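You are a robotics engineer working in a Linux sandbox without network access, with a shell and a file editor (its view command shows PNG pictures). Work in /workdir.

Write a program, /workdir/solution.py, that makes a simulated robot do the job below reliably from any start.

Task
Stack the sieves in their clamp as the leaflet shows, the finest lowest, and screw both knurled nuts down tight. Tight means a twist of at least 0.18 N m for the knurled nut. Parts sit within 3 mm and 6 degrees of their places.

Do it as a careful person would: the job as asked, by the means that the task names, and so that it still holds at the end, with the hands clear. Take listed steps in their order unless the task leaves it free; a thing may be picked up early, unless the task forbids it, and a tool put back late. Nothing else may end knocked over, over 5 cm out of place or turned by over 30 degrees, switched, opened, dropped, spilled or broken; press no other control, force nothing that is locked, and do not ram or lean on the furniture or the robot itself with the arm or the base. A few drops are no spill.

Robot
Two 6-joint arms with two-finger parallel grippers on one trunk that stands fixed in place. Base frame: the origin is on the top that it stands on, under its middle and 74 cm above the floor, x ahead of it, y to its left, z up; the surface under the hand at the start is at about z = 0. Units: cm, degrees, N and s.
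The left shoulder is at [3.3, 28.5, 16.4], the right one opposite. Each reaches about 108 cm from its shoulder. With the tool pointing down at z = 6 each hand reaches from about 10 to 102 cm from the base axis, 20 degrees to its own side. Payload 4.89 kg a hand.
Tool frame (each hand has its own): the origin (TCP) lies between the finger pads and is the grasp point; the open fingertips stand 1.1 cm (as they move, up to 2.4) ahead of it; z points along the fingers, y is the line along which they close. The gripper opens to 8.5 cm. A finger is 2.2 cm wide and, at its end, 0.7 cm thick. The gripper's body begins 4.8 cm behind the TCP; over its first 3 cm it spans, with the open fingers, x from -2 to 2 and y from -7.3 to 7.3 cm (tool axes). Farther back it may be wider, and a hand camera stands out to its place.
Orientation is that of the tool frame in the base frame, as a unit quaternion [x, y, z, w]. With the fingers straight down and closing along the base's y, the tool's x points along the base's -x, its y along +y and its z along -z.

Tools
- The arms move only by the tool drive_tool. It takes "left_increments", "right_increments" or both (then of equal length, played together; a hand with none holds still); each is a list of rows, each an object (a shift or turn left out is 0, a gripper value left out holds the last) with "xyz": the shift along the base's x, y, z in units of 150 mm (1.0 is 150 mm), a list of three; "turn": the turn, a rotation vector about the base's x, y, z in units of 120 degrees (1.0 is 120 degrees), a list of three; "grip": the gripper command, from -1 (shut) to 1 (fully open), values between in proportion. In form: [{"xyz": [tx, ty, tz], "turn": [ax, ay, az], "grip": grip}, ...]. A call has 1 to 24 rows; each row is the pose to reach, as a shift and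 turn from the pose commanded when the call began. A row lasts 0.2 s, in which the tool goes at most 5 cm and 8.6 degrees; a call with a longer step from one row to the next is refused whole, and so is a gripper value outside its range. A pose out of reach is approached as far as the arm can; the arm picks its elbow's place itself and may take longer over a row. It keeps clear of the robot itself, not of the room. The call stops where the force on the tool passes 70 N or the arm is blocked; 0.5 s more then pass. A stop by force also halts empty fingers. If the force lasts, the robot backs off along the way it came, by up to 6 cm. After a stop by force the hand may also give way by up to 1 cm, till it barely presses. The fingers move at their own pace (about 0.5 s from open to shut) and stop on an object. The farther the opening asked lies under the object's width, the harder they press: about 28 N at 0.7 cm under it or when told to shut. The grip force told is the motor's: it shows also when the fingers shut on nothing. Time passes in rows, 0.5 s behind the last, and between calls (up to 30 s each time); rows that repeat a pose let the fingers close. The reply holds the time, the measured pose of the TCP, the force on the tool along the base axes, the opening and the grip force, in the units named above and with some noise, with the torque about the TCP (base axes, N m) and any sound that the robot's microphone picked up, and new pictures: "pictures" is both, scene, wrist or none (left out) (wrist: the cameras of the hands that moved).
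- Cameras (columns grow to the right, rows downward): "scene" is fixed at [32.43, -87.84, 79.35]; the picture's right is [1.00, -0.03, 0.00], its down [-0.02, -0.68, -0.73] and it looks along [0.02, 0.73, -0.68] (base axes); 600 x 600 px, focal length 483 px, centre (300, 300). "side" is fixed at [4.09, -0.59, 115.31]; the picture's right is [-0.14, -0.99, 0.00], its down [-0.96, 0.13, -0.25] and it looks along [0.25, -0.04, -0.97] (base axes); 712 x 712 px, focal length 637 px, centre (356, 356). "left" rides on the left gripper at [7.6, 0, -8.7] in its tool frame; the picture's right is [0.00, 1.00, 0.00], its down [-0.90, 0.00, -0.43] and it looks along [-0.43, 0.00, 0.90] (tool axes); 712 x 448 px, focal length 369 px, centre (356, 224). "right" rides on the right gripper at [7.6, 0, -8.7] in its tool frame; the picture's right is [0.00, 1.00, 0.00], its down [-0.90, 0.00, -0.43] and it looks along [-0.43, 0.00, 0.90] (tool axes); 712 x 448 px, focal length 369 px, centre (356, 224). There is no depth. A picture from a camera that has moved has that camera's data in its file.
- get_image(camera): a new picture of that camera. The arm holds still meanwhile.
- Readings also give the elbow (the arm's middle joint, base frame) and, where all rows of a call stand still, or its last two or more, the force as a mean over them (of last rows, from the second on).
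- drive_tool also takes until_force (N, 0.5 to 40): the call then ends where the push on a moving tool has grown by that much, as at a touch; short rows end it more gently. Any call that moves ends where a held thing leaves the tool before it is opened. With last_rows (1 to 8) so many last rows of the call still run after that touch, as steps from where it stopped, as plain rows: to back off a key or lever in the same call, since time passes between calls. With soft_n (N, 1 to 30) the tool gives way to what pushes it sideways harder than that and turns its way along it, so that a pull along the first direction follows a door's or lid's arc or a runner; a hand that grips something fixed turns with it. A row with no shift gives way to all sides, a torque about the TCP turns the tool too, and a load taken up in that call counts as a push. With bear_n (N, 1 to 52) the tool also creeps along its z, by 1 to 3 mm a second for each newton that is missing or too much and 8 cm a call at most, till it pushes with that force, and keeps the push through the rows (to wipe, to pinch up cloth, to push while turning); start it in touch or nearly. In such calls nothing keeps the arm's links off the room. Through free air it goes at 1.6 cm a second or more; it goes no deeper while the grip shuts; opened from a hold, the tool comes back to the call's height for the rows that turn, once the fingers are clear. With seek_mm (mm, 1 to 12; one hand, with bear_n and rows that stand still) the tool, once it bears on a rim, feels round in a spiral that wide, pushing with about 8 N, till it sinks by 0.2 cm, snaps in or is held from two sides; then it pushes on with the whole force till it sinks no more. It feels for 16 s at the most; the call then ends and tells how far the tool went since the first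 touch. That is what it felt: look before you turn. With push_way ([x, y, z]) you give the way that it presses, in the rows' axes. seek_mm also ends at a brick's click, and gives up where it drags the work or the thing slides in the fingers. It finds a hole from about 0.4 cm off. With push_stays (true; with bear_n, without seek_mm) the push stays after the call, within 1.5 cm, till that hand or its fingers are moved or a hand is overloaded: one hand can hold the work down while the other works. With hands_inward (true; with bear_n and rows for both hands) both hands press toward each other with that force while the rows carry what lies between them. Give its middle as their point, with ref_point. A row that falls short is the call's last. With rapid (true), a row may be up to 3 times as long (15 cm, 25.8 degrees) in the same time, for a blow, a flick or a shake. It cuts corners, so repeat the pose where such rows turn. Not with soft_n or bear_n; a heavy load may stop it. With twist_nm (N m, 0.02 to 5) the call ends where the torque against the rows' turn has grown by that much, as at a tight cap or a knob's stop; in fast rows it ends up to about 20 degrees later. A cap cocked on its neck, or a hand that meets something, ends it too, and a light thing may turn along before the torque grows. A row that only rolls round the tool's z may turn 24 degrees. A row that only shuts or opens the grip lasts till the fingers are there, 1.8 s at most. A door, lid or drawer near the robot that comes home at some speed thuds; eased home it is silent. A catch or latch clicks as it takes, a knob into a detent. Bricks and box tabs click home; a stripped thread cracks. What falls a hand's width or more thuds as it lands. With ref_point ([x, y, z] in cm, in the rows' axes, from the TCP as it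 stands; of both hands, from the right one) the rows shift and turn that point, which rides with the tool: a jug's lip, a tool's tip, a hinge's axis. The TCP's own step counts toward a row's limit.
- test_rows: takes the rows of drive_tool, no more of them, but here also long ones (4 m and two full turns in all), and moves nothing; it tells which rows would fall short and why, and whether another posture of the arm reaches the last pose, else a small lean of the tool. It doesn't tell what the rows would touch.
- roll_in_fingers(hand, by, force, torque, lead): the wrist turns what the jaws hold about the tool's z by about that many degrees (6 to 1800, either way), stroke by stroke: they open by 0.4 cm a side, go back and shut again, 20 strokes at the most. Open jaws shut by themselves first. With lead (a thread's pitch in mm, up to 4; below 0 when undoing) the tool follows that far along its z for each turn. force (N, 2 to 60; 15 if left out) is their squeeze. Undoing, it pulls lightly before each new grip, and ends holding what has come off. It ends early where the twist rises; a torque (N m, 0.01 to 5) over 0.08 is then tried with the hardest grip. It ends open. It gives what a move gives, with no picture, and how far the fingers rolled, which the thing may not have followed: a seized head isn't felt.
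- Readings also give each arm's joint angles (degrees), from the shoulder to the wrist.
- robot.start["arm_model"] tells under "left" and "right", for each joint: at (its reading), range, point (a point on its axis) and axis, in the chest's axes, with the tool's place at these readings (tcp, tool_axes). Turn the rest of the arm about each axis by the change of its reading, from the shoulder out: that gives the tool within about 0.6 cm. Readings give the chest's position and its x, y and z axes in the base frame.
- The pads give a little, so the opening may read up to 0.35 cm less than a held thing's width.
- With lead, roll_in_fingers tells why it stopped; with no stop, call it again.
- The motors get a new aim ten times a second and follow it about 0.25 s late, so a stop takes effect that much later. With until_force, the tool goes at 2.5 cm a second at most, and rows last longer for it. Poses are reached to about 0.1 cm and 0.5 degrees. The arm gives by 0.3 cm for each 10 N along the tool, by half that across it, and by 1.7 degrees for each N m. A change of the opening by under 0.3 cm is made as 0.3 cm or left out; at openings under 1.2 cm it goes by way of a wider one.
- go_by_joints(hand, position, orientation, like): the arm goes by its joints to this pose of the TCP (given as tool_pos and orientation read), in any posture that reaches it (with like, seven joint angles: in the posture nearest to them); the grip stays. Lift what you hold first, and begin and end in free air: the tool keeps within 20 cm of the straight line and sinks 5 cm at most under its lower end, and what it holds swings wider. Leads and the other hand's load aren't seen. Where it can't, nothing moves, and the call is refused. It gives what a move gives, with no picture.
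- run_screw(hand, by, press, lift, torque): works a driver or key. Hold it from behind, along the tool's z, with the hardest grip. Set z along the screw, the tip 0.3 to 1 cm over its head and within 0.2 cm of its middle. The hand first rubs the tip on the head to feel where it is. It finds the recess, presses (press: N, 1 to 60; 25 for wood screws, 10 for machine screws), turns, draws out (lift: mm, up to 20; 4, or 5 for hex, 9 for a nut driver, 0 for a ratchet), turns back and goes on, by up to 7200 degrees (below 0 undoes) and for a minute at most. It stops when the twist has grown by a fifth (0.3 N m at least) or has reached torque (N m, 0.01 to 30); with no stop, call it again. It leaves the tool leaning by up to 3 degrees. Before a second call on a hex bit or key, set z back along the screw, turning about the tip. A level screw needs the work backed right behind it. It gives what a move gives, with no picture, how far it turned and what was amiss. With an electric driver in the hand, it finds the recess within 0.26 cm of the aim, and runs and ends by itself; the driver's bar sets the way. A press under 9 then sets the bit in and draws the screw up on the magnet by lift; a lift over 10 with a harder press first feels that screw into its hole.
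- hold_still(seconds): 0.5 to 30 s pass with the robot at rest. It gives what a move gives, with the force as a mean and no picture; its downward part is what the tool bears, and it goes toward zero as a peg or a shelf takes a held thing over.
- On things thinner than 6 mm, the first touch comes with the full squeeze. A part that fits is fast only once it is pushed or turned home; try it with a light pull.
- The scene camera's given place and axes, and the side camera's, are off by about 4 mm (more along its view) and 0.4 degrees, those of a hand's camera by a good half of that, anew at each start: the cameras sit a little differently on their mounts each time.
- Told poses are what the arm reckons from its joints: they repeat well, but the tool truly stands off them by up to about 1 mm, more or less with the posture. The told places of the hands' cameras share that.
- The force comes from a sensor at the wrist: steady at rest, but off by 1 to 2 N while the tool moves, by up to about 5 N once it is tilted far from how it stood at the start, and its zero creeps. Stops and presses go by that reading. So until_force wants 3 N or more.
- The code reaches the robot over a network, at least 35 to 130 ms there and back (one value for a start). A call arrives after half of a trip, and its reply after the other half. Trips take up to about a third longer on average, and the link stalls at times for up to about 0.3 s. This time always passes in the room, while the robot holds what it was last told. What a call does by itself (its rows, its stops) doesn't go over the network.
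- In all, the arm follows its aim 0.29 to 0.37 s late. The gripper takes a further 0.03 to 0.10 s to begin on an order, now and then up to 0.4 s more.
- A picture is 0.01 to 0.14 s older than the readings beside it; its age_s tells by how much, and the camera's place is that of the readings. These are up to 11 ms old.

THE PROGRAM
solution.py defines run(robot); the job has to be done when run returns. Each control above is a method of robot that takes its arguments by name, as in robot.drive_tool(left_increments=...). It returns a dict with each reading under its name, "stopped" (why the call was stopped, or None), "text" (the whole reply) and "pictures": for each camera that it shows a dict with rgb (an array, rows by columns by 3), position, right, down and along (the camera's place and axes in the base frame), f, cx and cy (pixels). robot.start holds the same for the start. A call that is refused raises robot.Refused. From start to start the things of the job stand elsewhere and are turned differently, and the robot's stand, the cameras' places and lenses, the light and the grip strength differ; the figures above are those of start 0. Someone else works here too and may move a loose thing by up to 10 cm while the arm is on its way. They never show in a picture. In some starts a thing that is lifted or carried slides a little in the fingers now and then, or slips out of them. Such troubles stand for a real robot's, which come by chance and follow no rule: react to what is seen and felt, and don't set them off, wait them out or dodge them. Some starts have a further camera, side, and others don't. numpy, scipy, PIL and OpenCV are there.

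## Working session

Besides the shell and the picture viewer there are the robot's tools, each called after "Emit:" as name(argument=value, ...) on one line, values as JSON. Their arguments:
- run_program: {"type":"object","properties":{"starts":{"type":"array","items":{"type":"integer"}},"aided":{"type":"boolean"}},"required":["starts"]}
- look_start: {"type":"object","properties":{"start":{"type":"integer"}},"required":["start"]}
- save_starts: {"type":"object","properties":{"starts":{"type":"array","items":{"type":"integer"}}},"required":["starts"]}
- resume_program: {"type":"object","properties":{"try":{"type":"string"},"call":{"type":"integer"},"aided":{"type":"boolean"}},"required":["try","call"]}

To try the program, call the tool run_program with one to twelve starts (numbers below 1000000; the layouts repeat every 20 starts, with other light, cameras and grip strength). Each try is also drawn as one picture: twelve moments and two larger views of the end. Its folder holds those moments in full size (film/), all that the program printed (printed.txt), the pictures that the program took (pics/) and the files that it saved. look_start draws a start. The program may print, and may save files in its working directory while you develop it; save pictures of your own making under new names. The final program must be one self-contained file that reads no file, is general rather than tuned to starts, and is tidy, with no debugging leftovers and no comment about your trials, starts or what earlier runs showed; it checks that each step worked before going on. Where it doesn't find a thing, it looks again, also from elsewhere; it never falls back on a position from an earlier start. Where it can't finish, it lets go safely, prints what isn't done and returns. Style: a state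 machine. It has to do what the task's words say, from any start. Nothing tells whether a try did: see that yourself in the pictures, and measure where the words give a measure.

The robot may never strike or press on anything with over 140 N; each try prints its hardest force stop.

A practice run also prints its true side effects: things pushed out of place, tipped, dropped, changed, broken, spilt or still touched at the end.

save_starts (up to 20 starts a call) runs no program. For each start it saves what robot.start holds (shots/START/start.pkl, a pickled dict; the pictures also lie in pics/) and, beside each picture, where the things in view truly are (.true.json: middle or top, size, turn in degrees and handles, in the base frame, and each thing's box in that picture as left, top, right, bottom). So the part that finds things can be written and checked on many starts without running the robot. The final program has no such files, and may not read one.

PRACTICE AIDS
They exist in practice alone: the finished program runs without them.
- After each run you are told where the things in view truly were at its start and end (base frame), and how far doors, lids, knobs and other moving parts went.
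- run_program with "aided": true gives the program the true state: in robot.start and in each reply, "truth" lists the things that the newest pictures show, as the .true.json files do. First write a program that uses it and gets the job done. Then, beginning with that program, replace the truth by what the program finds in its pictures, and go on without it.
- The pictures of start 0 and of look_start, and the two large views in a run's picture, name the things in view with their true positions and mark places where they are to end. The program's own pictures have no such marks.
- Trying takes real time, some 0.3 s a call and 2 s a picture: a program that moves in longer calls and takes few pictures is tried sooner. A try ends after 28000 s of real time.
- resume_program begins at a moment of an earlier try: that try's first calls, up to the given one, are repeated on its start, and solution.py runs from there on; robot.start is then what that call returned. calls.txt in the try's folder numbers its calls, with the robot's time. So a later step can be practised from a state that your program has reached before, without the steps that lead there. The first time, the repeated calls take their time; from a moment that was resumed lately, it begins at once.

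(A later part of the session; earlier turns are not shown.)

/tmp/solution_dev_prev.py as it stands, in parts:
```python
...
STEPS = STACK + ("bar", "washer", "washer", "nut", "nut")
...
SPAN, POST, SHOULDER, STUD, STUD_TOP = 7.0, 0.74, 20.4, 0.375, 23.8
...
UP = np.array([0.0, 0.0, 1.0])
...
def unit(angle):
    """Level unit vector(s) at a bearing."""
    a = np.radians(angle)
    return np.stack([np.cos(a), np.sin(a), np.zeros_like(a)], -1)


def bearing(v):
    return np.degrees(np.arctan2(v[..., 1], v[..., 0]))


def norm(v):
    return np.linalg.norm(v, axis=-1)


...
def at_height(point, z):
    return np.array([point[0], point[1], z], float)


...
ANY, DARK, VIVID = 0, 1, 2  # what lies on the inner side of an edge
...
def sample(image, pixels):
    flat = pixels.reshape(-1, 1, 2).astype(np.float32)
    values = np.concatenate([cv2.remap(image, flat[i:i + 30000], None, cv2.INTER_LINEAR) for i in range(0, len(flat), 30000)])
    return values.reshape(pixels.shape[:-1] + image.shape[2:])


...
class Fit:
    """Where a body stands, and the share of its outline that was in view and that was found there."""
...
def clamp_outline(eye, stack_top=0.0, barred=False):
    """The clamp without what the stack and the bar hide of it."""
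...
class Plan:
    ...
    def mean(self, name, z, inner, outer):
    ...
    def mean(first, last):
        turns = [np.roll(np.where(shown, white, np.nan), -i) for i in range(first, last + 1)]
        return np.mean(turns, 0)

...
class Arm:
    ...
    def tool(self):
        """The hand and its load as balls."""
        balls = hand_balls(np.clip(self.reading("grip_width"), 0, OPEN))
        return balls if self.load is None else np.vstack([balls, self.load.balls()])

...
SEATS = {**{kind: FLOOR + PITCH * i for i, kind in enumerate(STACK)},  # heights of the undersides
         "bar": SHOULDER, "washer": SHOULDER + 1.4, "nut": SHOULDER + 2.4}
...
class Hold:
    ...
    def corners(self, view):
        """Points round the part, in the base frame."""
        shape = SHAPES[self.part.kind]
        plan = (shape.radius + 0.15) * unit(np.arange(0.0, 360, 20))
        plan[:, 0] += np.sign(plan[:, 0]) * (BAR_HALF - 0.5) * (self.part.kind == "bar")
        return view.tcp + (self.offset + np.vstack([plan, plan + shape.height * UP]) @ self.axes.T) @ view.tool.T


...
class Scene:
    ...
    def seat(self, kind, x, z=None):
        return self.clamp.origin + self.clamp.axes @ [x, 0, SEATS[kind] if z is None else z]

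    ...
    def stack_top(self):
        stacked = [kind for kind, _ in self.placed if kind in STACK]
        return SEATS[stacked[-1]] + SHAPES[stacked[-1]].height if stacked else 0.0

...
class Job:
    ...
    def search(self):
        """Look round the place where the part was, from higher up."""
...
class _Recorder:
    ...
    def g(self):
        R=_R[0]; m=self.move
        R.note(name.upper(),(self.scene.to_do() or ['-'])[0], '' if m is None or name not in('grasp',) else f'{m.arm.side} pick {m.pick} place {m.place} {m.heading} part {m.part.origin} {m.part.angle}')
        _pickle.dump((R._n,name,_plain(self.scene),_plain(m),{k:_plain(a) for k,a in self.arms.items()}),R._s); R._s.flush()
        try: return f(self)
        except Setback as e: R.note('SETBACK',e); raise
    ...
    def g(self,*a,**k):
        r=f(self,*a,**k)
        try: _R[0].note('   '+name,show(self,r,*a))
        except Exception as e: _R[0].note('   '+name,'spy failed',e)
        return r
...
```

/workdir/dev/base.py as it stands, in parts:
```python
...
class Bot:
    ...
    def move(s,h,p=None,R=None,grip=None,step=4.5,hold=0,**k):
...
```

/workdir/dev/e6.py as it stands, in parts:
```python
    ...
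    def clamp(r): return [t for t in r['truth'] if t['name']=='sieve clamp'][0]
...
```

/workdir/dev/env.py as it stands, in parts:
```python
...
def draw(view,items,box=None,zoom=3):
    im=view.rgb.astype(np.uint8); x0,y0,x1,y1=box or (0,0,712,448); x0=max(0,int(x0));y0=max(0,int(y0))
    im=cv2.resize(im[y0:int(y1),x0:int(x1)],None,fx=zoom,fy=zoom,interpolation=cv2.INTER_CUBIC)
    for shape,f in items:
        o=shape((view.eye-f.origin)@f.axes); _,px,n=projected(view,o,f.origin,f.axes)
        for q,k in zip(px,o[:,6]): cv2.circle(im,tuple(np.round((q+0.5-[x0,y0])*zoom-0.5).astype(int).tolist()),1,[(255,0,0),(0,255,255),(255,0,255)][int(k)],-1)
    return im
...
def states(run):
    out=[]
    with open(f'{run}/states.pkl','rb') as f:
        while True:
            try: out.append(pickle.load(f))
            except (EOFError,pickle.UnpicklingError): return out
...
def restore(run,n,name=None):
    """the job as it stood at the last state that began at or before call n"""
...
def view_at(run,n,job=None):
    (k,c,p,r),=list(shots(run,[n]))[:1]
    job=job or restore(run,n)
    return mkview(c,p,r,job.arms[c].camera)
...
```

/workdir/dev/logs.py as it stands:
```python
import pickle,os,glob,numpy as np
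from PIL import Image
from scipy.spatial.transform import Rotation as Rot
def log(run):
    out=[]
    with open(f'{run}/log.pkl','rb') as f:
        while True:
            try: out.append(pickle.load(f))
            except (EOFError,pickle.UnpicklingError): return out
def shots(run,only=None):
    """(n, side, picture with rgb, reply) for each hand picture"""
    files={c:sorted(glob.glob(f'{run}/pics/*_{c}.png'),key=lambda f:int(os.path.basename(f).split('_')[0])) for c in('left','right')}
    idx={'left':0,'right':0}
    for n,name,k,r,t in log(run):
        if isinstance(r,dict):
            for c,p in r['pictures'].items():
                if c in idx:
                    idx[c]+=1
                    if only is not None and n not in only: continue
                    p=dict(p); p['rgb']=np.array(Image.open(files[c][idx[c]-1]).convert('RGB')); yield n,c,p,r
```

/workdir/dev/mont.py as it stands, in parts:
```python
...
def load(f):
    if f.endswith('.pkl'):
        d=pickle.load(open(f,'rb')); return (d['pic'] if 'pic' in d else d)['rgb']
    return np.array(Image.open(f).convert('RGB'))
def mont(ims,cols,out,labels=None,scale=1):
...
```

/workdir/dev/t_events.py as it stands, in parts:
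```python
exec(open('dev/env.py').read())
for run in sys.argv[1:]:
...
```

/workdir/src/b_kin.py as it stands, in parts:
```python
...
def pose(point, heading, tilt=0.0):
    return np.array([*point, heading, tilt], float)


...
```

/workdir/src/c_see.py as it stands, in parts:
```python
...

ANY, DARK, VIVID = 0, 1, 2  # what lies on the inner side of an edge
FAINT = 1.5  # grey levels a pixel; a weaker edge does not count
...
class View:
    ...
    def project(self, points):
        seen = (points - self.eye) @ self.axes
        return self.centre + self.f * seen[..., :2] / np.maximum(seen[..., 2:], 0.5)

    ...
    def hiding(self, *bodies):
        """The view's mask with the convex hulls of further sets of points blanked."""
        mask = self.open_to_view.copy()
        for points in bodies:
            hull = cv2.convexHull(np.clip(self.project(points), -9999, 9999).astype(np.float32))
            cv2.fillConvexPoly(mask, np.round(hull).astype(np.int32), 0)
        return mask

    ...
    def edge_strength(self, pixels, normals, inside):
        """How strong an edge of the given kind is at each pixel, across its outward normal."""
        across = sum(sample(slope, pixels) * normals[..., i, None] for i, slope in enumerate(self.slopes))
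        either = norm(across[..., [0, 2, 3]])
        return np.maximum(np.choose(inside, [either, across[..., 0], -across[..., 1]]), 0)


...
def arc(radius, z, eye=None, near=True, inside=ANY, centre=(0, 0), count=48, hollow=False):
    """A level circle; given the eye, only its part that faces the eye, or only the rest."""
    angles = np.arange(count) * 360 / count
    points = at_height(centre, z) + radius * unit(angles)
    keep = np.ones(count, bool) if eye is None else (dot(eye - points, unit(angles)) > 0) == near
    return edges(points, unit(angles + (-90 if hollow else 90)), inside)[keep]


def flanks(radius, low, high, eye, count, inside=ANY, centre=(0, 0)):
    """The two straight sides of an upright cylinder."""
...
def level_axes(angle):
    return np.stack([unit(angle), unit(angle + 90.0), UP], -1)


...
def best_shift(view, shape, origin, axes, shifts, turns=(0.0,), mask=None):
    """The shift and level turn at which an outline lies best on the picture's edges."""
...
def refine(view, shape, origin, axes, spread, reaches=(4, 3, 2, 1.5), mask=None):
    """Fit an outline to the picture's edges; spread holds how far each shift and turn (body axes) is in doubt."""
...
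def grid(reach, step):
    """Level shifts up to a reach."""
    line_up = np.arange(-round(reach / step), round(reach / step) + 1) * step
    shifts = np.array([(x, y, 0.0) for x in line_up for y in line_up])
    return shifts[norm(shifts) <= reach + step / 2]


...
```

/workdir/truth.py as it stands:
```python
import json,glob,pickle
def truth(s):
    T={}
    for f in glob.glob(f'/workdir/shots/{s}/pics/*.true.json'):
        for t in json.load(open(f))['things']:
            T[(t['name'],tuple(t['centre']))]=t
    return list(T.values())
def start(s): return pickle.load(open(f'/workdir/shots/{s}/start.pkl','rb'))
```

View /workdir/pics/m.png

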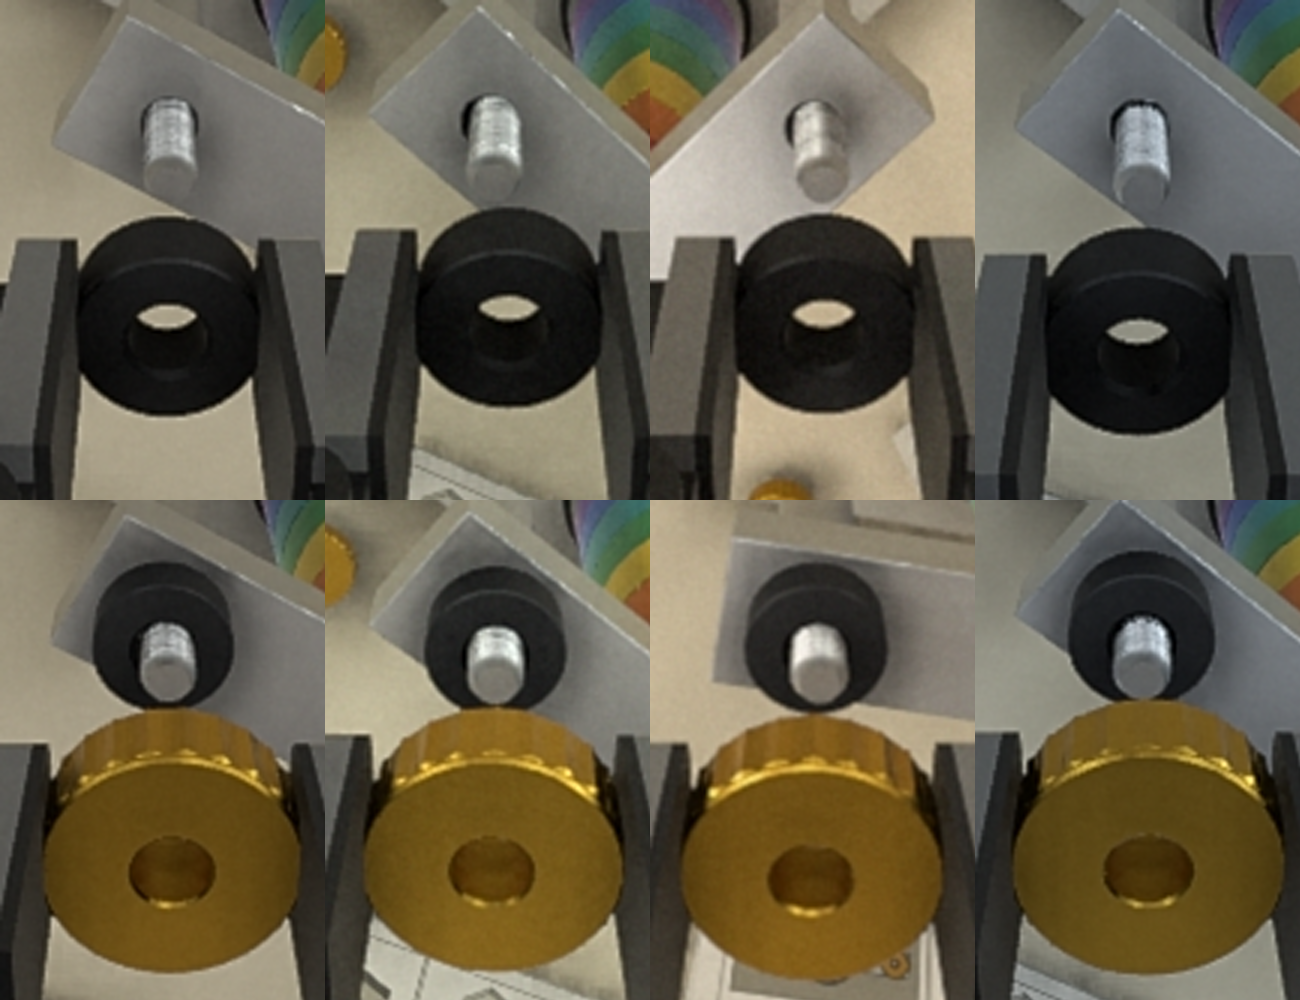

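```bash
cd /workdir && python - <<'E'
s=open('src/c_see.py').read()
s=s.replace("ANY, DARK, VIVID = 0, 1, 2  #","ANY, DARK, VIVID, BRIGHT = range(4)  #")
s=s.replace("[either, across[..., 0], -across[..., 1]]","[either, across[..., 0], -across[..., 1], -across[..., 0]]")
open('src/c_see.py','w').write(s)
s=open('dev/env.py').read()
s=s.replace("[(255,0,0),(0,255,255),(255,0,255)]","[(255,0,0),(0,255,255),(255,0,255),(0,255,0)]")
open('dev/env.py','w').write(s)
E
cat > dev/t_stud.py <<'E'
exec(open('dev/env.py').read())
def cases(runs):
    for run in runs:
        S=states(run); L={x[0]:x for x in log(run)}
        for i,s in enumerate(S):
            if s[1]=='thread' and STEPS[len(s[2]['placed'])] in('washer','nut'):
                job=restore(run,s[0],'thread'); v=view_at(run,s[0],job); kind=job.move.part.kind
                end=S[i+1][0] if i+1<len(S) else None; r=L[end][3]; a=job.move.arm
                felt=np.array(r[a.side+'_tool_pos'])+Rotation.from_quat(r[a.side+'_orientation']).as_matrix()@a.load.offset
                yield run,kind,job,v,felt,end-s[0]
RUNS=['runs/009_start3','runs/009_start4']+[f'runs/011_start{s}' for s in (40,42,45,48,49,52)]
def model(low,R=0.375,r=0.3,ch=0.08,disc=True):
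    def o(eye):
        parts=[arc(R,STUD_TOP-ch,eye,False,BRIGHT,count=24),flanks(R,low+0.25,STUD_TOP-0.2,eye,8,BRIGHT)]
        if disc: parts.append(arc(r,STUD_TOP,eye,True,DARK,count=20))
        return np.vstack(parts)
    return o
if __name__=='__main__':
    ims=[]
    for run,kind,job,v,felt,nc in cases(RUNS):
        x=job.move.place; guess=at_height(job.scene.seat('bar',x,STUD_TOP),0); low=SEATS[kind]
        mask=v.hiding(job.move.arm.load.corners(v)); T=level_axes(job.move.arm.pose()[3]); out=[]
        for m in (model(low),model(low,disc=False)):
            o,_=best_shift(v,m,guess,np.eye(3),grid(0.3,0.03),mask=mask)
            f=refine(v,m,o,np.eye(3),(0.2,0.2,0,0,0,0),(1.5,1,1),mask)
            out.append(f'{((f.origin-at_height(felt,0))@T)[:2]} v{f.in_view:.2f} f{f.found:.2f}')
            if len(out)==1:
                c=v.project(f.origin+23.2*UP); ims.append(draw(v,[(m,f)],(c[0]-20,c[1]-25,c[0]+20,c[1]+25),4)[:196,:156])
        print(run[-2:],kind[:3],job.move.arm.side[0],x,nc,'guess',((guess-at_height(felt,0))@T)[:2],*out)
    mont(ims,8,'pics/m.png')
E
python dev/t_stud.py
```

```text
t3 was r 7.0 2 guess [-0.02  0.01] [-0.02 -0.03] v0.95 f0.53 [-0.3   0.05] v1.00 f0.32
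t3 was l -7.0 2 guess [ 0.05 -0.04] [-0.14 -0.06] v0.92 f0.51 [-0.24 -0.06] v1.00 f0.46
t3 nut r 7.0 2 guess [0.01 0.02] [-0.15 -0.04] v0.74 f0.68 [-0.24 -0.03] v0.71 f0.80
t3 nut r -7.0 2 guess [-0.01 -0.04] [-0.1   0.01] v0.78 f0.55 [-0.14  0.04] v0.79 f0.50
t4 was l -7.0 4 guess [ 0.08 -0.04] [-0.01 -0.05] v1.00 f0.71 [-0.15 -0.05] v1.00 f0.57
t4 was r 7.0 2 guess [-0.04  0.02] [-0.08 -0.03] v0.82 f0.58 [-0.11 -0.03] v0.75 f0.57
t4 nut r 7.0 2 guess [0.14 0.05] [-0.09  0.05] v0.63 f0.71 [-0.17  0.04] v0.61 f0.71
t4 nut r -7.0 2 guess [ 0.04 -0.01] [-0.12  0.03] v0.82 f0.61 [-0.08  0.03] v0.71 f0.50
40 was r 7.0 2 guess [0.   0.04] [-0.12  0.05] v1.00 f0.69 [-0.25  0.02] v1.00 f0.31
40 was l -7.0 2 guess [-0.01 -0.  ] [-0.11  0.05] v1.00 f0.39 [-0.15  0.14] v1.00 f0.24
40 nut r 7.0 2 guess [ 0.04 -0.03] [-0.12 -0.02] v0.72 f0.96 [-0.2  -0.03] v0.69 f0.85
40 nut r -7.0 2 guess [-0.05  0.07] [-0.19  0.01] v0.72 f0.71 [-0.26  0.  ] v0.69 f0.55
42 was l -7.0 2 guess [-0.09 -0.01] [-0.23 -0.02] v1.00 f0.21 [-0.35 -0.02] v1.00 f0.24
42 was r 7.0 4 guess [-0.12  0.07] [-0.12  0.03] v1.00 f0.62 [-0.32  0.02] v1.00 f0.36
42 nut r 7.0 2 guess [0.05 0.02] [-0.11  0.08] v0.59 f0.68 [-0.24  0.07] v0.64 f0.89
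42 nut r -7.0 2 guess [ 0.03 -0.  ] [-0.08  0.03] v0.66 f0.60 [-0.25  0.01] v0.71 f0.75
45 was r 7.0 4 guess [0.04 0.01] [-0.15  0.  ] v0.95 f0.75 [-0.09 -0.  ] v0.82 f0.78
45 was l -7.0 2 guess [ 0.02 -0.06] [-0.2  -0.04] v1.00 f0.66 [-0.21 -0.04] v1.00 f0.54
45 nut r 7.0 2 guess [ 0.01 -0.02] [-0.14  0.02] v0.68 f0.72 [-0.3 -0. ] v0.71 f0.75
45 nut r -7.0 2 guess [ 0.03 -0.1 ] [-0.18 -0.01] v0.71 f0.70 [-0.29 -0.03] v0.68 f0.84
48 was l -7.0 2 guess [ 0.05 -0.07] [-0.09 -0.06] v1.00 f0.37 [-0.29 -0.05] v1.00 f0.39
48 was l 7.0 2 guess [ 0.08 -0.03] [-0.19 -0.02] v1.00 f0.33 [-0.2  -0.02] v1.00 f0.24
48 nut r 7.0 2 guess [ 0.02 -0.  ] [-0.09  0.01] v0.76 f0.66 [-0.18 -0.02] v0.75 f0.76
48 nut r -7.0 2 guess [-0.   -0.07] [-0.07 -0.02] v0.62 f0.88 [-0.2  -0.02] v0.69 f0.95
49 was r 7.0 2 guess [-0.05  0.05] [-0.11  0.03] v1.00 f0.59 [-0.26  0.02] v1.00 f0.48
49 was r -7.0 4 guess [-0.08  0.18] [-0.21  0.18] v1.00 f0.62 [-0.34  0.17] v1.00 f0.48
49 nut r 7.0 2 guess [0.01 0.02] [-0.08  0.01] v0.59 f0.78 [-0.26  0.  ] v0.69 f0.85
49 nut r -7.0 2 guess [0.01 0.04] [-0.13  0.04] v0.63 f0.67 [-0.28  0.02] v0.64 f0.89
52 was r 7.0 2 guess [-0.04  0.01] [-0.04  0.02] v1.00 f0.62 [-0.19 -0.  ] v1.00 f0.52
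52 was l -7.0 2 guess [-0.01  0.02] [-0.08 -0.  ] v0.97 f0.56 [-0.27  0.  ] v1.00 f0.54
52 nut r 7.0 2 guess [0.09 0.04] [-0.11  0.04] v0.62 f0.75 [-0.25  0.03] v0.61 f0.94
52 nut r -7.0 2 guess [-0.   -0.01] [-0.12  0.03] v0.78 f0.62 [-0.08  0.03] v0.64 f0.50
```

View /workdir/pics/m.png

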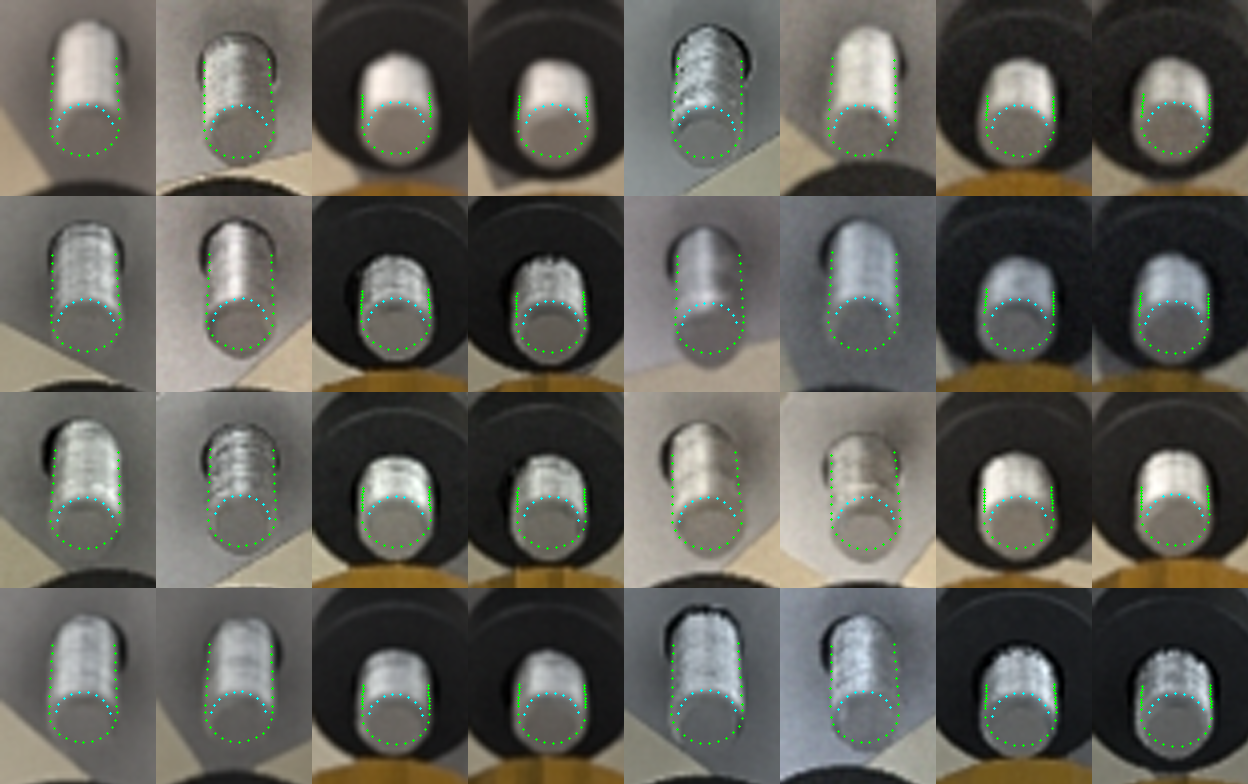

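```bash
cd /workdir && cat > dev/t_stud2.py <<'E'
__name__='x'; exec(open('dev/t_stud.py').read())
C=list(cases(RUNS))
# rectified mean image of the stud, aligned on the disc model, to read off the shape
acc={'nut':[], 'washer':[]}
for run,kind,job,v,felt,nc in C:
    x=job.move.place; guess=at_height(job.scene.seat('bar',x,STUD_TOP),0); m=model(SEATS[kind]); mask=v.hiding(job.move.arm.load.corners(v))
    o,_=best_shift(v,m,guess,np.eye(3),grid(0.3,0.03),mask=mask); f=refine(v,m,o,np.eye(3),(0.2,0.2,0,0,0,0),(1.5,1,1),mask)
    b=bearing(v.eye-f.origin); u,w=unit(b),unit(b+90)
    A,B=np.meshgrid(np.arange(1.6,-0.8,-0.01),np.arange(-0.7,0.7,0.01),indexing='ij')
    px=v.project(f.origin+23.8*UP+A[...,None]*u+B[...,None]*w); im=sample(v.rgb.mean(-1),px); acc[kind].append(im/np.quantile(im,0.98))
    ang=np.degrees(np.arctan2(norm((v.eye-f.origin)[:2]),v.eye[2]-23.8))
print(ang)
out=[]
for k in acc:
    M=np.mean(acc[k],0); M=(M-M.min())/(M.max()-M.min()); G=np.hypot(*np.gradient(cv2.GaussianBlur(M,(0,0),1.5))); G=(G/G.max())**0.6
    for I in (M,G):
        I=cv2.cvtColor(cv2.resize((I*255).astype(np.uint8),None,fx=2.3,fy=2.3),cv2.COLOR_GRAY2RGB)
        for a in np.arange(-0.6,1.6,0.2): cv2.putText(I,f'{a:.1f}-',(0,int((1.6-a)*230)+4),0,0.4,(255,0,0),1)
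        out.append(I)
    row=M[int((1.6-0.45)*100)]; g=np.gradient(row); print(k,'flanks',-0.7+0.01*g.argmax(),-0.7+0.01*g.argmin())
    col=np.gradient(cv2.GaussianBlur(M,(0,0),1)[:,65:76].mean(1)); print([(round(1.6-0.01*i,2),round(float(col[i]*100),2)) for i in range(1,len(col)-1) if abs(col[i])>abs(col[i-1]) and abs(col[i])>abs(col[i+1]) and abs(col[i])>0.002])
Image.fromarray(np.hstack(out)).save('pics/m.png')
E
python dev/t_stud2.py
```

```text
27.527219051139653
nut flanks -0.3499999999999999 0.3900000000000001
[(1.43, 0.65), (1.32, -0.48), (0.8, 6.12), (0.63, 1.02), (0.5, -0.24), (0.43, 0.56), (0.29, -3.36), (0.13, 0.71), (-0.47, -3.14), (-0.58, 1.42), (-0.77, -0.23)]
washer flanks -0.3499999999999999 0.3400000000000001
[(1.57, -0.39), (1.48, -0.37), (1.27, -0.61), (1.19, 3.32), (1.16, 3.35), (1.06, 2.16), (0.96, 0.5), (0.91, -0.4), (0.86, 0.81), (0.74, -0.52), (0.58, 0.32), (0.54, -0.5), (0.47, 1.42), (0.3, -4.61), (0.12, 0.64), (-0.37, -0.49), (-0.46, 2.11), (-0.62, -1.26), (-0.71, -2.4)]
```

View /workdir/pics/m.png

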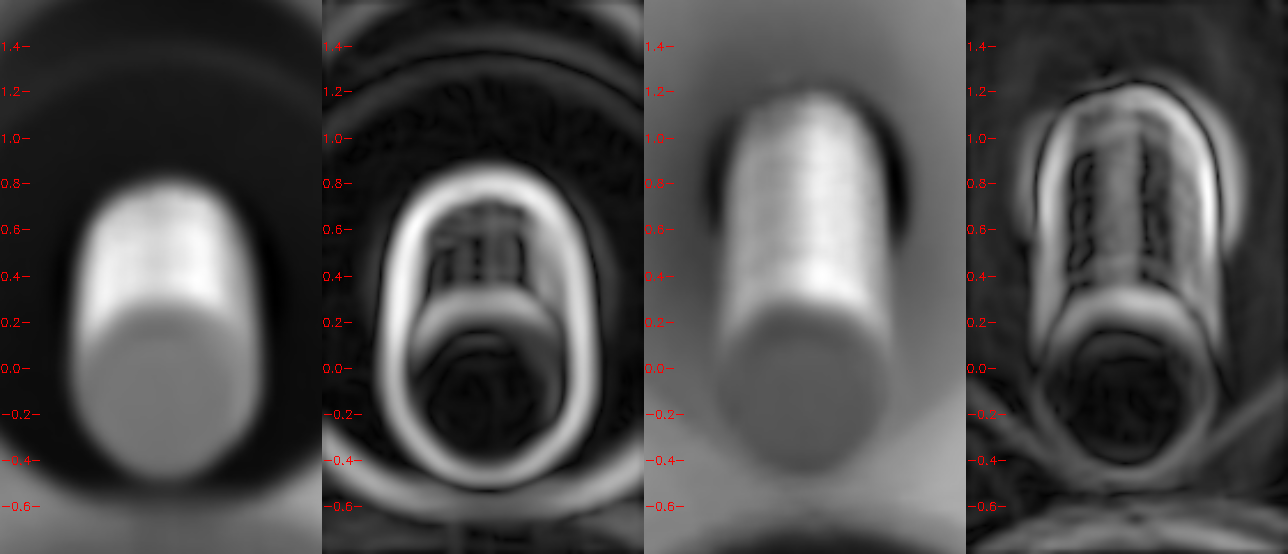

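```bash
cd /workdir && cat > dev/t_stud3.py <<'E'
__name__='x'; exec(open('dev/t_stud.py').read())
ims=[]
for run,kind,job,v,felt,nc in list(cases(RUNS[2:5:2])):
    if kind!='nut': continue
    sc=job.scene; x=job.move.place; h=job.move.arm.load
    c=v.project(sc.seat('bar',x,STUD_TOP))
    items=[(lambda e:clamp_outline(e,sc.stack_top(),True),sc.clamp),(washer_outline,Fit(sc.seat('washer',x),np.eye(3))),(lambda e:arc(STUD,STUD_TOP),Fit(at_height(felt,0),np.eye(3))),(nut_outline,Fit(v.tcp+v.tool@h.offset,v.tool@h.axes))]
    ims.append(draw(v,items,(c[0]-50,c[1]-70,c[0]+50,c[1]+110),3)[:535,:298]); print(felt,v.eye,v.tcp,h.offset,sc.clamp.origin,sc.seat('bar',x,STUD_TOP))
    L={x[0]:x for x in log(run)}
mont(ims,4,'pics/m.png')
E
python dev/t_stud3.py; python -c "
from truth import truth
for t in truth(0):
    if 'clamp' in t['name'] or 'washer' in t['name'] or 'nut' in t['name']: print(t)"
```

```text
[ 27.07 -15.88  23.57] [ 20.35 -19.53  38.  ] [ 27.06 -15.93  29.39] [ 0.02 -0.    2.75] [27.44 -8.92  0.  ] [ 27.12 -15.89  23.81]
[27.94 -1.88 23.55] [22.3  -7.16 37.9 ] [27.83 -1.93 29.29] [-0.05 -0.01  2.72] [27.53 -8.84 -0.  ] [27.85 -1.86 23.8 ]
[27.89 -8.32 23.53] [ 21.6  -12.85  37.97] [27.79 -8.41 29.29] [-0.08  0.03  2.73] [28.39 -1.3   0.  ] [27.91 -8.32 23.79]
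[28.96  5.69 23.56] [24.14 -0.29 37.94] [28.95  5.64 29.28] [0.02 0.02 2.72] [28.41 -1.31 -0.  ] [29.05  5.65 23.8 ]
{'name': 'sieve clamp', 'centre': [27.6, -8.9, 11.9], 'size': [19.0, 10.0, 23.8], 'yaw': -93.0, 'tilt': 0, 'foot_top_z': [0.0, 23.8]}
{'name': 'clamp bar', 'centre': [43.8, -0.3, 0.7], 'size': [17.0, 2.6, 1.4], 'yaw': -116.0, 'tilt': 0, 'foot_top_z': [0.0, 1.4], 'box': [91, 0, 257, 85]}
{'name': 'thick washer', 'centre': [23.3, 7.5, 0.5], 'size': [2.2, 2.1, 1.0], 'yaw': -118.0, 'tilt': 0, 'foot_top_z': [0.0, 1.0]}
{'name': 'thick washer', 'centre': [44.1, -22.0, 0.5], 'size': [2.2, 2.1, 1.0], 'yaw': -81.0, 'tilt': 0, 'foot_top_z': [0.0, 1.0]}
{'name': 'knurled nut', 'centre': [38.4, -20.8, 0.8], 'size': [2.9, 2.9, 1.6], 'yaw': 178.0, 'tilt': 0, 'foot_top_z': [0.0, 1.6]}
{'name': 'knurled nut', 'centre': [44.5, -32.1, 0.8], 'size': [2.9, 2.9, 1.6], 'yaw': 159.0, 'tilt': 0, 'foot_top_z': [0.0, 1.6]}
```

View /workdir/pics/m.png

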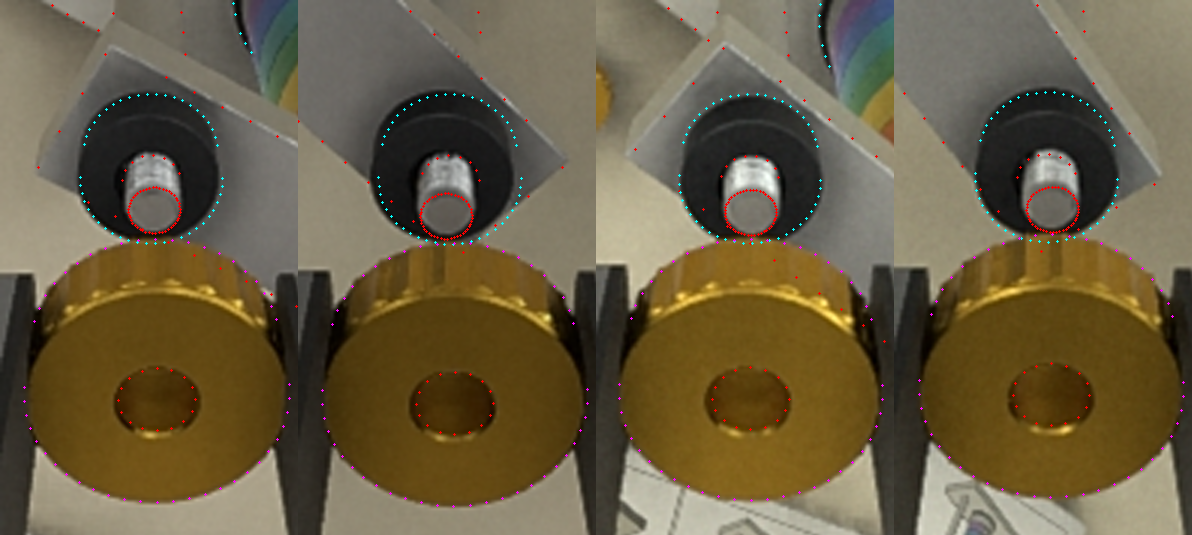

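```bash
cd /workdir && cat > dev/t_stud4.py <<'E'
__name__='x'; exec(open('dev/t_stud.py').read())
def model(low,far=ANY,fl=True):
    def o(eye):
        parts=[arc(0.39,STUD_TOP,eye,True,DARK,count=28),arc(0.39,STUD_TOP,eye,False,far,count=20)]
        if fl: parts.append(flanks(0.365,low+0.3,STUD_TOP-0.3,eye,6,BRIGHT))
        return np.vstack(parts)
    return o
R={}
for run,kind,job,v,felt,nc in cases(RUNS):
    x=job.move.place; guess=at_height(job.scene.seat('bar',x,STUD_TOP),0); low=SEATS[kind]
    mask=v.hiding(job.move.arm.load.corners(v)); T=level_axes(job.move.arm.pose()[3]); out=[]
    R.setdefault((kind,'guess'),[]).append(((guess-at_height(felt,0))@T)[:2])
    for nm,m in (('full',model(low)),('cap',model(low,fl=False))):
        o,_=best_shift(v,m,guess,np.eye(3),grid(0.27,0.03),mask=mask)
        f=refine(v,m,o,np.eye(3),(0.2,0.2,0,0,0,0),(1.5,1,1),mask); e=((f.origin-at_height(felt,0))@T)[:2]
        out.append(f'{e} v{f.in_view:.2f} f{f.found:.2f}'); R.setdefault((kind,nm),[]).append(e)
    print(run[-2:],kind[:3],nc,'guess',((guess-at_height(felt,0))@T)[:2],*out)
for k,v in R.items(): print(k,np.round(np.mean(v,0),3).tolist(),np.round(np.std(v,0),3).tolist())
E
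python dev/t_stud4.py
```

```text
t3 was 2 guess [-0.02  0.01] [ 0.07 -0.01] v0.86 f0.63 [0.07 0.05] v0.78 f0.44
t3 was 2 guess [ 0.05 -0.04] [-0.04 -0.05] v0.83 f0.60 [-0.05 -0.02] v0.79 f0.84
t3 nut 2 guess [0.01 0.02] [-0.06 -0.07] v0.71 f0.52 [-0.06 -0.03] v0.57 f0.62
t3 nut 2 guess [-0.01 -0.04] [0.01 0.09] v0.76 f0.39 [-0.01  0.02] v0.64 f0.50
t4 was 4 guess [ 0.08 -0.04] [ 0.09 -0.04] v1.00 f0.72 [ 0.08 -0.02] v1.00 f0.78
t4 was 2 guess [-0.04  0.02] [ 0.02 -0.02] v0.77 f0.63 [0.04 0.07] v0.61 f0.50
t4 nut 2 guess [0.14 0.05] [-0.01 -0.02] v0.60 f0.52 [-0. -0.] v0.43 f0.80
t4 nut 2 guess [ 0.04 -0.01] [-0.03  0.04] v0.74 f0.46 [-0.04 -0.04] v0.61 f0.57
40 was 2 guess [0.   0.04] [-0.03  0.06] v0.89 f0.62 [-0.03  0.06] v0.83 f0.45
40 was 2 guess [-0.01 -0.  ] [-0.05  0.05] v1.00 f0.61 [-0.06  0.06] v1.00 f0.71
40 nut 2 guess [ 0.04 -0.03] [-0.02 -0.06] v0.69 f0.54 [-0.02 -0.02] v0.52 f0.67
40 nut 2 guess [-0.05  0.07] [-0.09  0.04] v0.67 f0.54 [-0.09 -0.02] v0.50 f0.67
42 was 2 guess [-0.09 -0.01] [-0.1  -0.01] v1.00 f0.67 [-0.1  -0.01] v1.00 f0.75
42 was 4 guess [-0.12  0.07] [-0.02  0.03] v0.97 f0.57 [-0.03  0.01] v0.96 f0.61
42 nut 2 guess [0.05 0.02] [-0.01  0.1 ] v0.53 f0.68 [-0.    0.07] v0.36 f0.89
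42 nut 2 guess [ 0.03 -0.  ] [0.02 0.05] v0.66 f0.52 [ 0.01 -0.01] v0.48 f0.64
45 was 4 guess [0.04 0.01] [-0.05  0.01] v0.83 f0.70 [-0.05  0.01] v0.75 f0.61
45 was 2 guess [ 0.02 -0.06] [-0.11 -0.02] v1.00 f0.67 [-0.13  0.03] v1.00 f0.67
45 nut 2 guess [ 0.01 -0.02] [-0.04  0.06] v0.64 f0.57 [-0.04  0.02] v0.46 f0.64
45 nut 2 guess [ 0.03 -0.1 ] [-0.07  0.01] v0.64 f0.61 [-0.08 -0.02] v0.48 f0.82
48 was 2 guess [ 0.05 -0.07] [-0.06 -0.02] v0.94 f0.45 [-0.02  0.  ] v0.83 f0.75
48 was 2 guess [ 0.08 -0.03] [-0.1  -0.03] v0.94 f0.59 [-0.07  0.01] v0.92 f0.77
48 nut 2 guess [ 0.02 -0.  ] [0.   0.04] v0.69 f0.56 [0.01 0.03] v0.54 f0.62
48 nut 2 guess [-0.   -0.07] [ 0.03 -0.07] v0.63 f0.64 [ 0.03 -0.03] v0.43 f0.70
49 was 2 guess [-0.05  0.05] [-0.02  0.04] v1.00 f0.57 [-0.   -0.03] v1.00 f0.43
49 was 4 guess [-0.08  0.18] [-0.11  0.18] v0.89 f0.50 [-0.12  0.18] v0.83 f0.45
49 nut 2 guess [0.01 0.02] [ 0.02 -0.05] v0.57 f0.65 [ 0.02 -0.01] v0.39 f0.89
49 nut 2 guess [0.01 0.04] [-0.03 -0.03] v0.56 f0.60 [-0.03  0.04] v0.42 f0.70
52 was 2 guess [-0.04  0.01] [0.07 0.02] v0.92 f0.70 [0.07 0.02] v0.88 f0.67
52 was 2 guess [-0.01  0.02] [ 0.03 -0.  ] v0.86 f0.65 [0.02 0.01] v0.79 f0.74
52 nut 2 guess [0.09 0.04] [-0.01  0.06] v0.53 f0.63 [-0.01  0.04] v0.38 f0.89
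52 nut 2 guess [-0.   -0.01] [-0.01  0.05] v0.75 f0.52 [-0.02  0.03] v0.62 f0.53
('washer', 'guess') [-0.007, 0.011] [0.058, 0.058]
('washer', 'full') [-0.027, 0.013] [0.063, 0.054]
('washer', 'cap') [-0.023, 0.027] [0.063, 0.049]
('nut', 'guess') [0.026, -0.0] [0.043, 0.043]
('nut', 'full') [-0.018, 0.015] [0.033, 0.054]
('nut', 'cap') [-0.022, 0.004] [0.032, 0.03]
```

```bash
cd /workdir && python - <<'E'
exec(open('dev/env.py').read())
ims=[]
for run in ('runs/011_start40','runs/011_start45','runs/011_start48','runs/011_start53'):
    S=states(run)
    s=[x for x in S if x[1]=='thread' and STEPS[len(x[2]['placed'])]=='bar'][0]
    job=restore(run,s[0],'thread'); v=view_at(run,s[0],job); h=job.move.arm.load
    ims.append(draw(v,[(bar_outline,Fit(v.tcp+v.tool@h.offset,v.tool@h.axes))],(200,0,560,448),1.0*1.7))
mont(ims,4,'pics/m.png',scale=0.75)
E
```

```text
(no output)
```

View /workdir/pics/m.png

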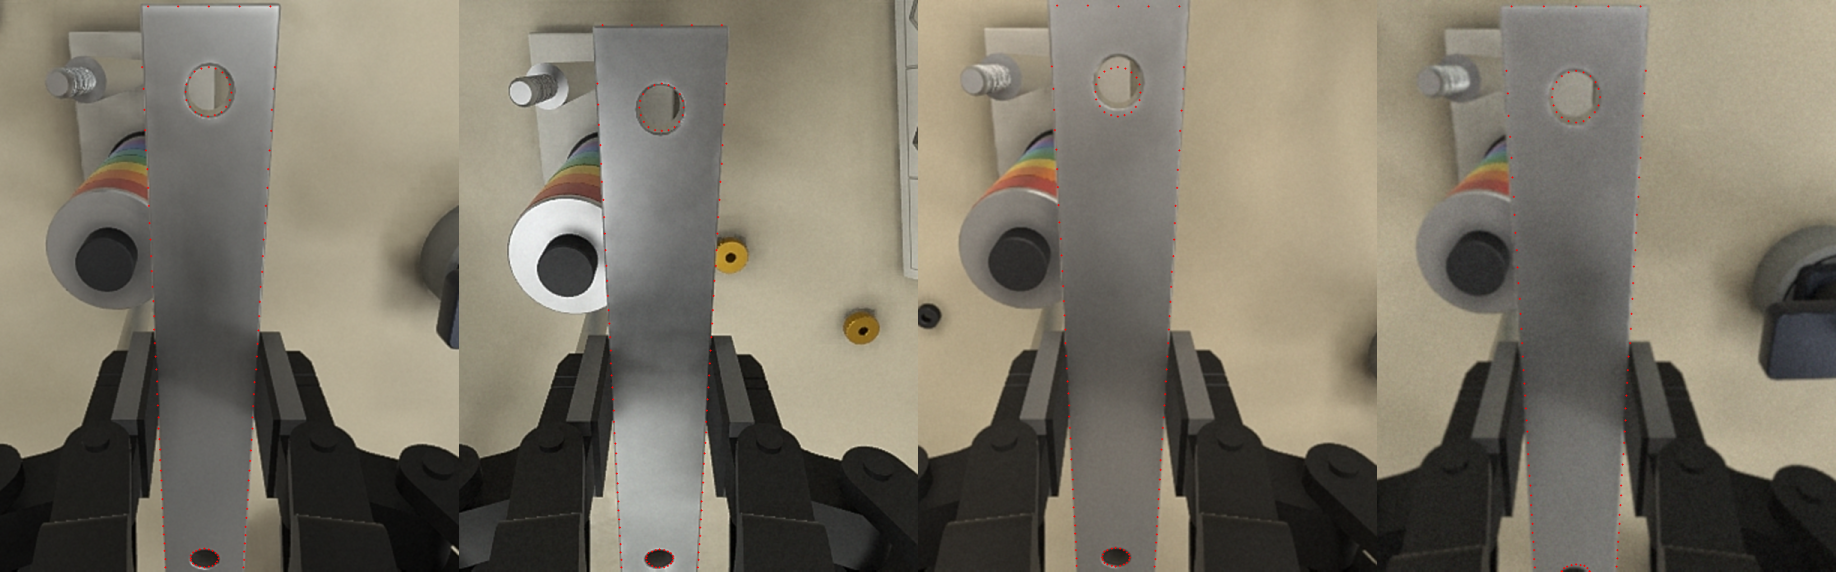

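```bash
cd /workdir && python - <<'E'
import re,glob,collections
D=collections.defaultdict(list)
for f in sorted(glob.glob('runs/009_*/trace.txt')+glob.glob('runs/011_*/trace.txt')):
    st=None; cur=None
    for l in open(f):
        m=re.match(r'\[\d+ \d+s\] ([A-Z_]+) (\S+)',l)
        if m:
            if cur: D[st[1] if st[1] in('pan','lid','bar','washer','nut','purple') else 'sieve'].append('>'.join(cur))
            st=m.groups(); cur=[] if st[0] in('LOWER','THREAD') else None
        elif cur is not None:
            m=re.search(r'feel (\w+) dz (\S+)',l)
            if m: cur.append(f'{float(m[2])-0.5:.2f}'+('' if m[1]=='True' else 'F'))
            m=re.search(r'touch: (\[.*\])\'',l)
            if m: cur.append(m[1].replace(' ',''))
for k,v in D.items(): print(k,' '.join(v),'\n')
E
```

```text
pan 0.01 0.02 0.37>-0.34F 0.03 0.39>[0.01,0.11,-0.03]>-0.01 0.40>[-0.07,0.0,-0.01]>0.01 0.44>[0.09,-0.04,-0.05]>-0.03 0.39>[0.16,-0.03,-0.39]>-0.39F 0.36>[-0.04,0.07,-0.4]>-0.39F 0.02 0.88>[0.01,-0.06,-0.53]>0.34 0.40>[-0.11,-0.03,0.0]>-0.02 0.03 0.06 0.02 0.01 0.01 

purple 0.00 -0.02 0.01 0.01 0.36>[-0.06,-0.1,-0.36]>-0.35F 0.01 0.03 0.04 0.02 0.01 0.01 0.04 0.00 0.03 0.03 

sieve 0.62>0.06 0.02 0.04 -0.01 0.06 0.14 -0.02 0.01 0.13 0.02 -0.05 -0.03 0.07 0.18 0.19 -0.03 0.02 0.05 0.02 0.02 0.01 0.05 0.02 0.04 0.03 0.02 0.04 0.05 0.03 0.02 -0.03 0.06 0.00 -0.17 0.00 0.02 -0.01 0.12 0.01 0.00 0.01 0.00 0.03 -0.03 0.00 0.02 -0.04 0.04 0.04 0.03 0.00 -0.03 -0.03 -0.10 -0.06 0.05 0.02 0.02 0.00 -0.01 0.04 0.01 0.03 0.02 0.03 0.02 0.05 -0.02 0.00 -0.04 

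lid -0.03 -0.01 0.00 0.00 -0.01 -0.03 -0.07 -0.04 -0.02 -0.05 

bar 3.37>-0.04 -0.02 0.05 -0.01 0.04 1.71>[0.12,-0.13,-0.04]>-0.01 3.41>[0.0,0.14,-3.43]>-0.02 -0.01 3.30>[-0.1,-0.15,-0.01]>-0.05 3.22>[-0.07,-0.12,-0.19]>2.56 

washer -0.01 0.02 1.86>0.24 -0.02 -0.01 0.00 0.06 1.86>[0.08,0.05,0.0]>0.03 1.99>[-0.06,-0.03,-1.9]>0.00 0.04 -0.03 0.02 0.04 1.88>[0.13,-0.13,0.01]>-0.02 0.00 0.02 

nut -0.07 0.01 -0.11 -0.09 -0.03 -0.05 -0.08 -0.02 -0.07 -0.04 -0.09 -0.07 -0.04 -0.04 -0.06 -0.04 
```

```bash
cd /workdir && cat dev/t_slide.py; python - <<'E'
exec(open('dev/env.py').read())
ims=[]
for run in ('runs/011_start40','runs/011_start45','runs/011_start46','runs/011_start53'):
    S=states(run); 
    s=[x for x in S if x[1]=='lower' and STEPS[len(x[2]['placed'])]=='pan'][0]
    job=restore(run,s[0],'lower'); h=job.move.arm.load
    for n in (s[0],s[0]+1):
        v=view_at(run,n,job)
        ims.append(draw(v,[(pan_outline,Fit(v.tcp+v.tool@h.offset,v.tool@h.axes))]*(n==s[0]),(240,100,470,380),1.7))
mont(ims[0::2]+ims[1::2],4,'pics/m.png')
E
```

```text
exec(open('/workdir/dev/env.py').read())
import sys
def held(run):
    """(n, side, kind, true offset in tool frame, truth, state) for each picture taken with a load"""
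    S=states(run); 
    for n,name,k,r,t in log(run):
        if not isinstance(r,dict) or not r.get('pictures') or 'truth' not in r or n==0: continue
        s=[x for x in S if x[0]<n][-1]
        for side in r['pictures']:
            if side not in MIRROR: continue
            ld=s[4][side]['load']
            kind=ld['part']['kind'] if ld else s[3]['part']['kind'] if s[1]=='grasp' and r[side+'_grip_force']>5 else None
            if kind is None or r[side+'_grip_force']<5: continue
            tcp=np.array(r[side+'_tool_pos']); R=Rotation.from_quat(r[side+'_orientation']).as_matrix()
            T=[t for t in r['truth'] if key(t['name'])==kind]
            if not T: continue
            t=min(T,key=lambda t:norm(t['centre']-tcp)); 
            yield n,side,kind,(np.array(t['centre'])-tcp)@R,t,s[1],r
if __name__=='__main__':
  for run in sys.argv[1:]:
    last=None; print(run)
    for n,side,kind,off,t,st,r in held(run):
        if st=='grasp': last=off; ly=t['yaw']; continue
        if norm(off-last)>0.17: print('  ',n,kind,st,off-last,t.get('tilt'),t['size'],r[side+'_grip_force'])
        last=off
```

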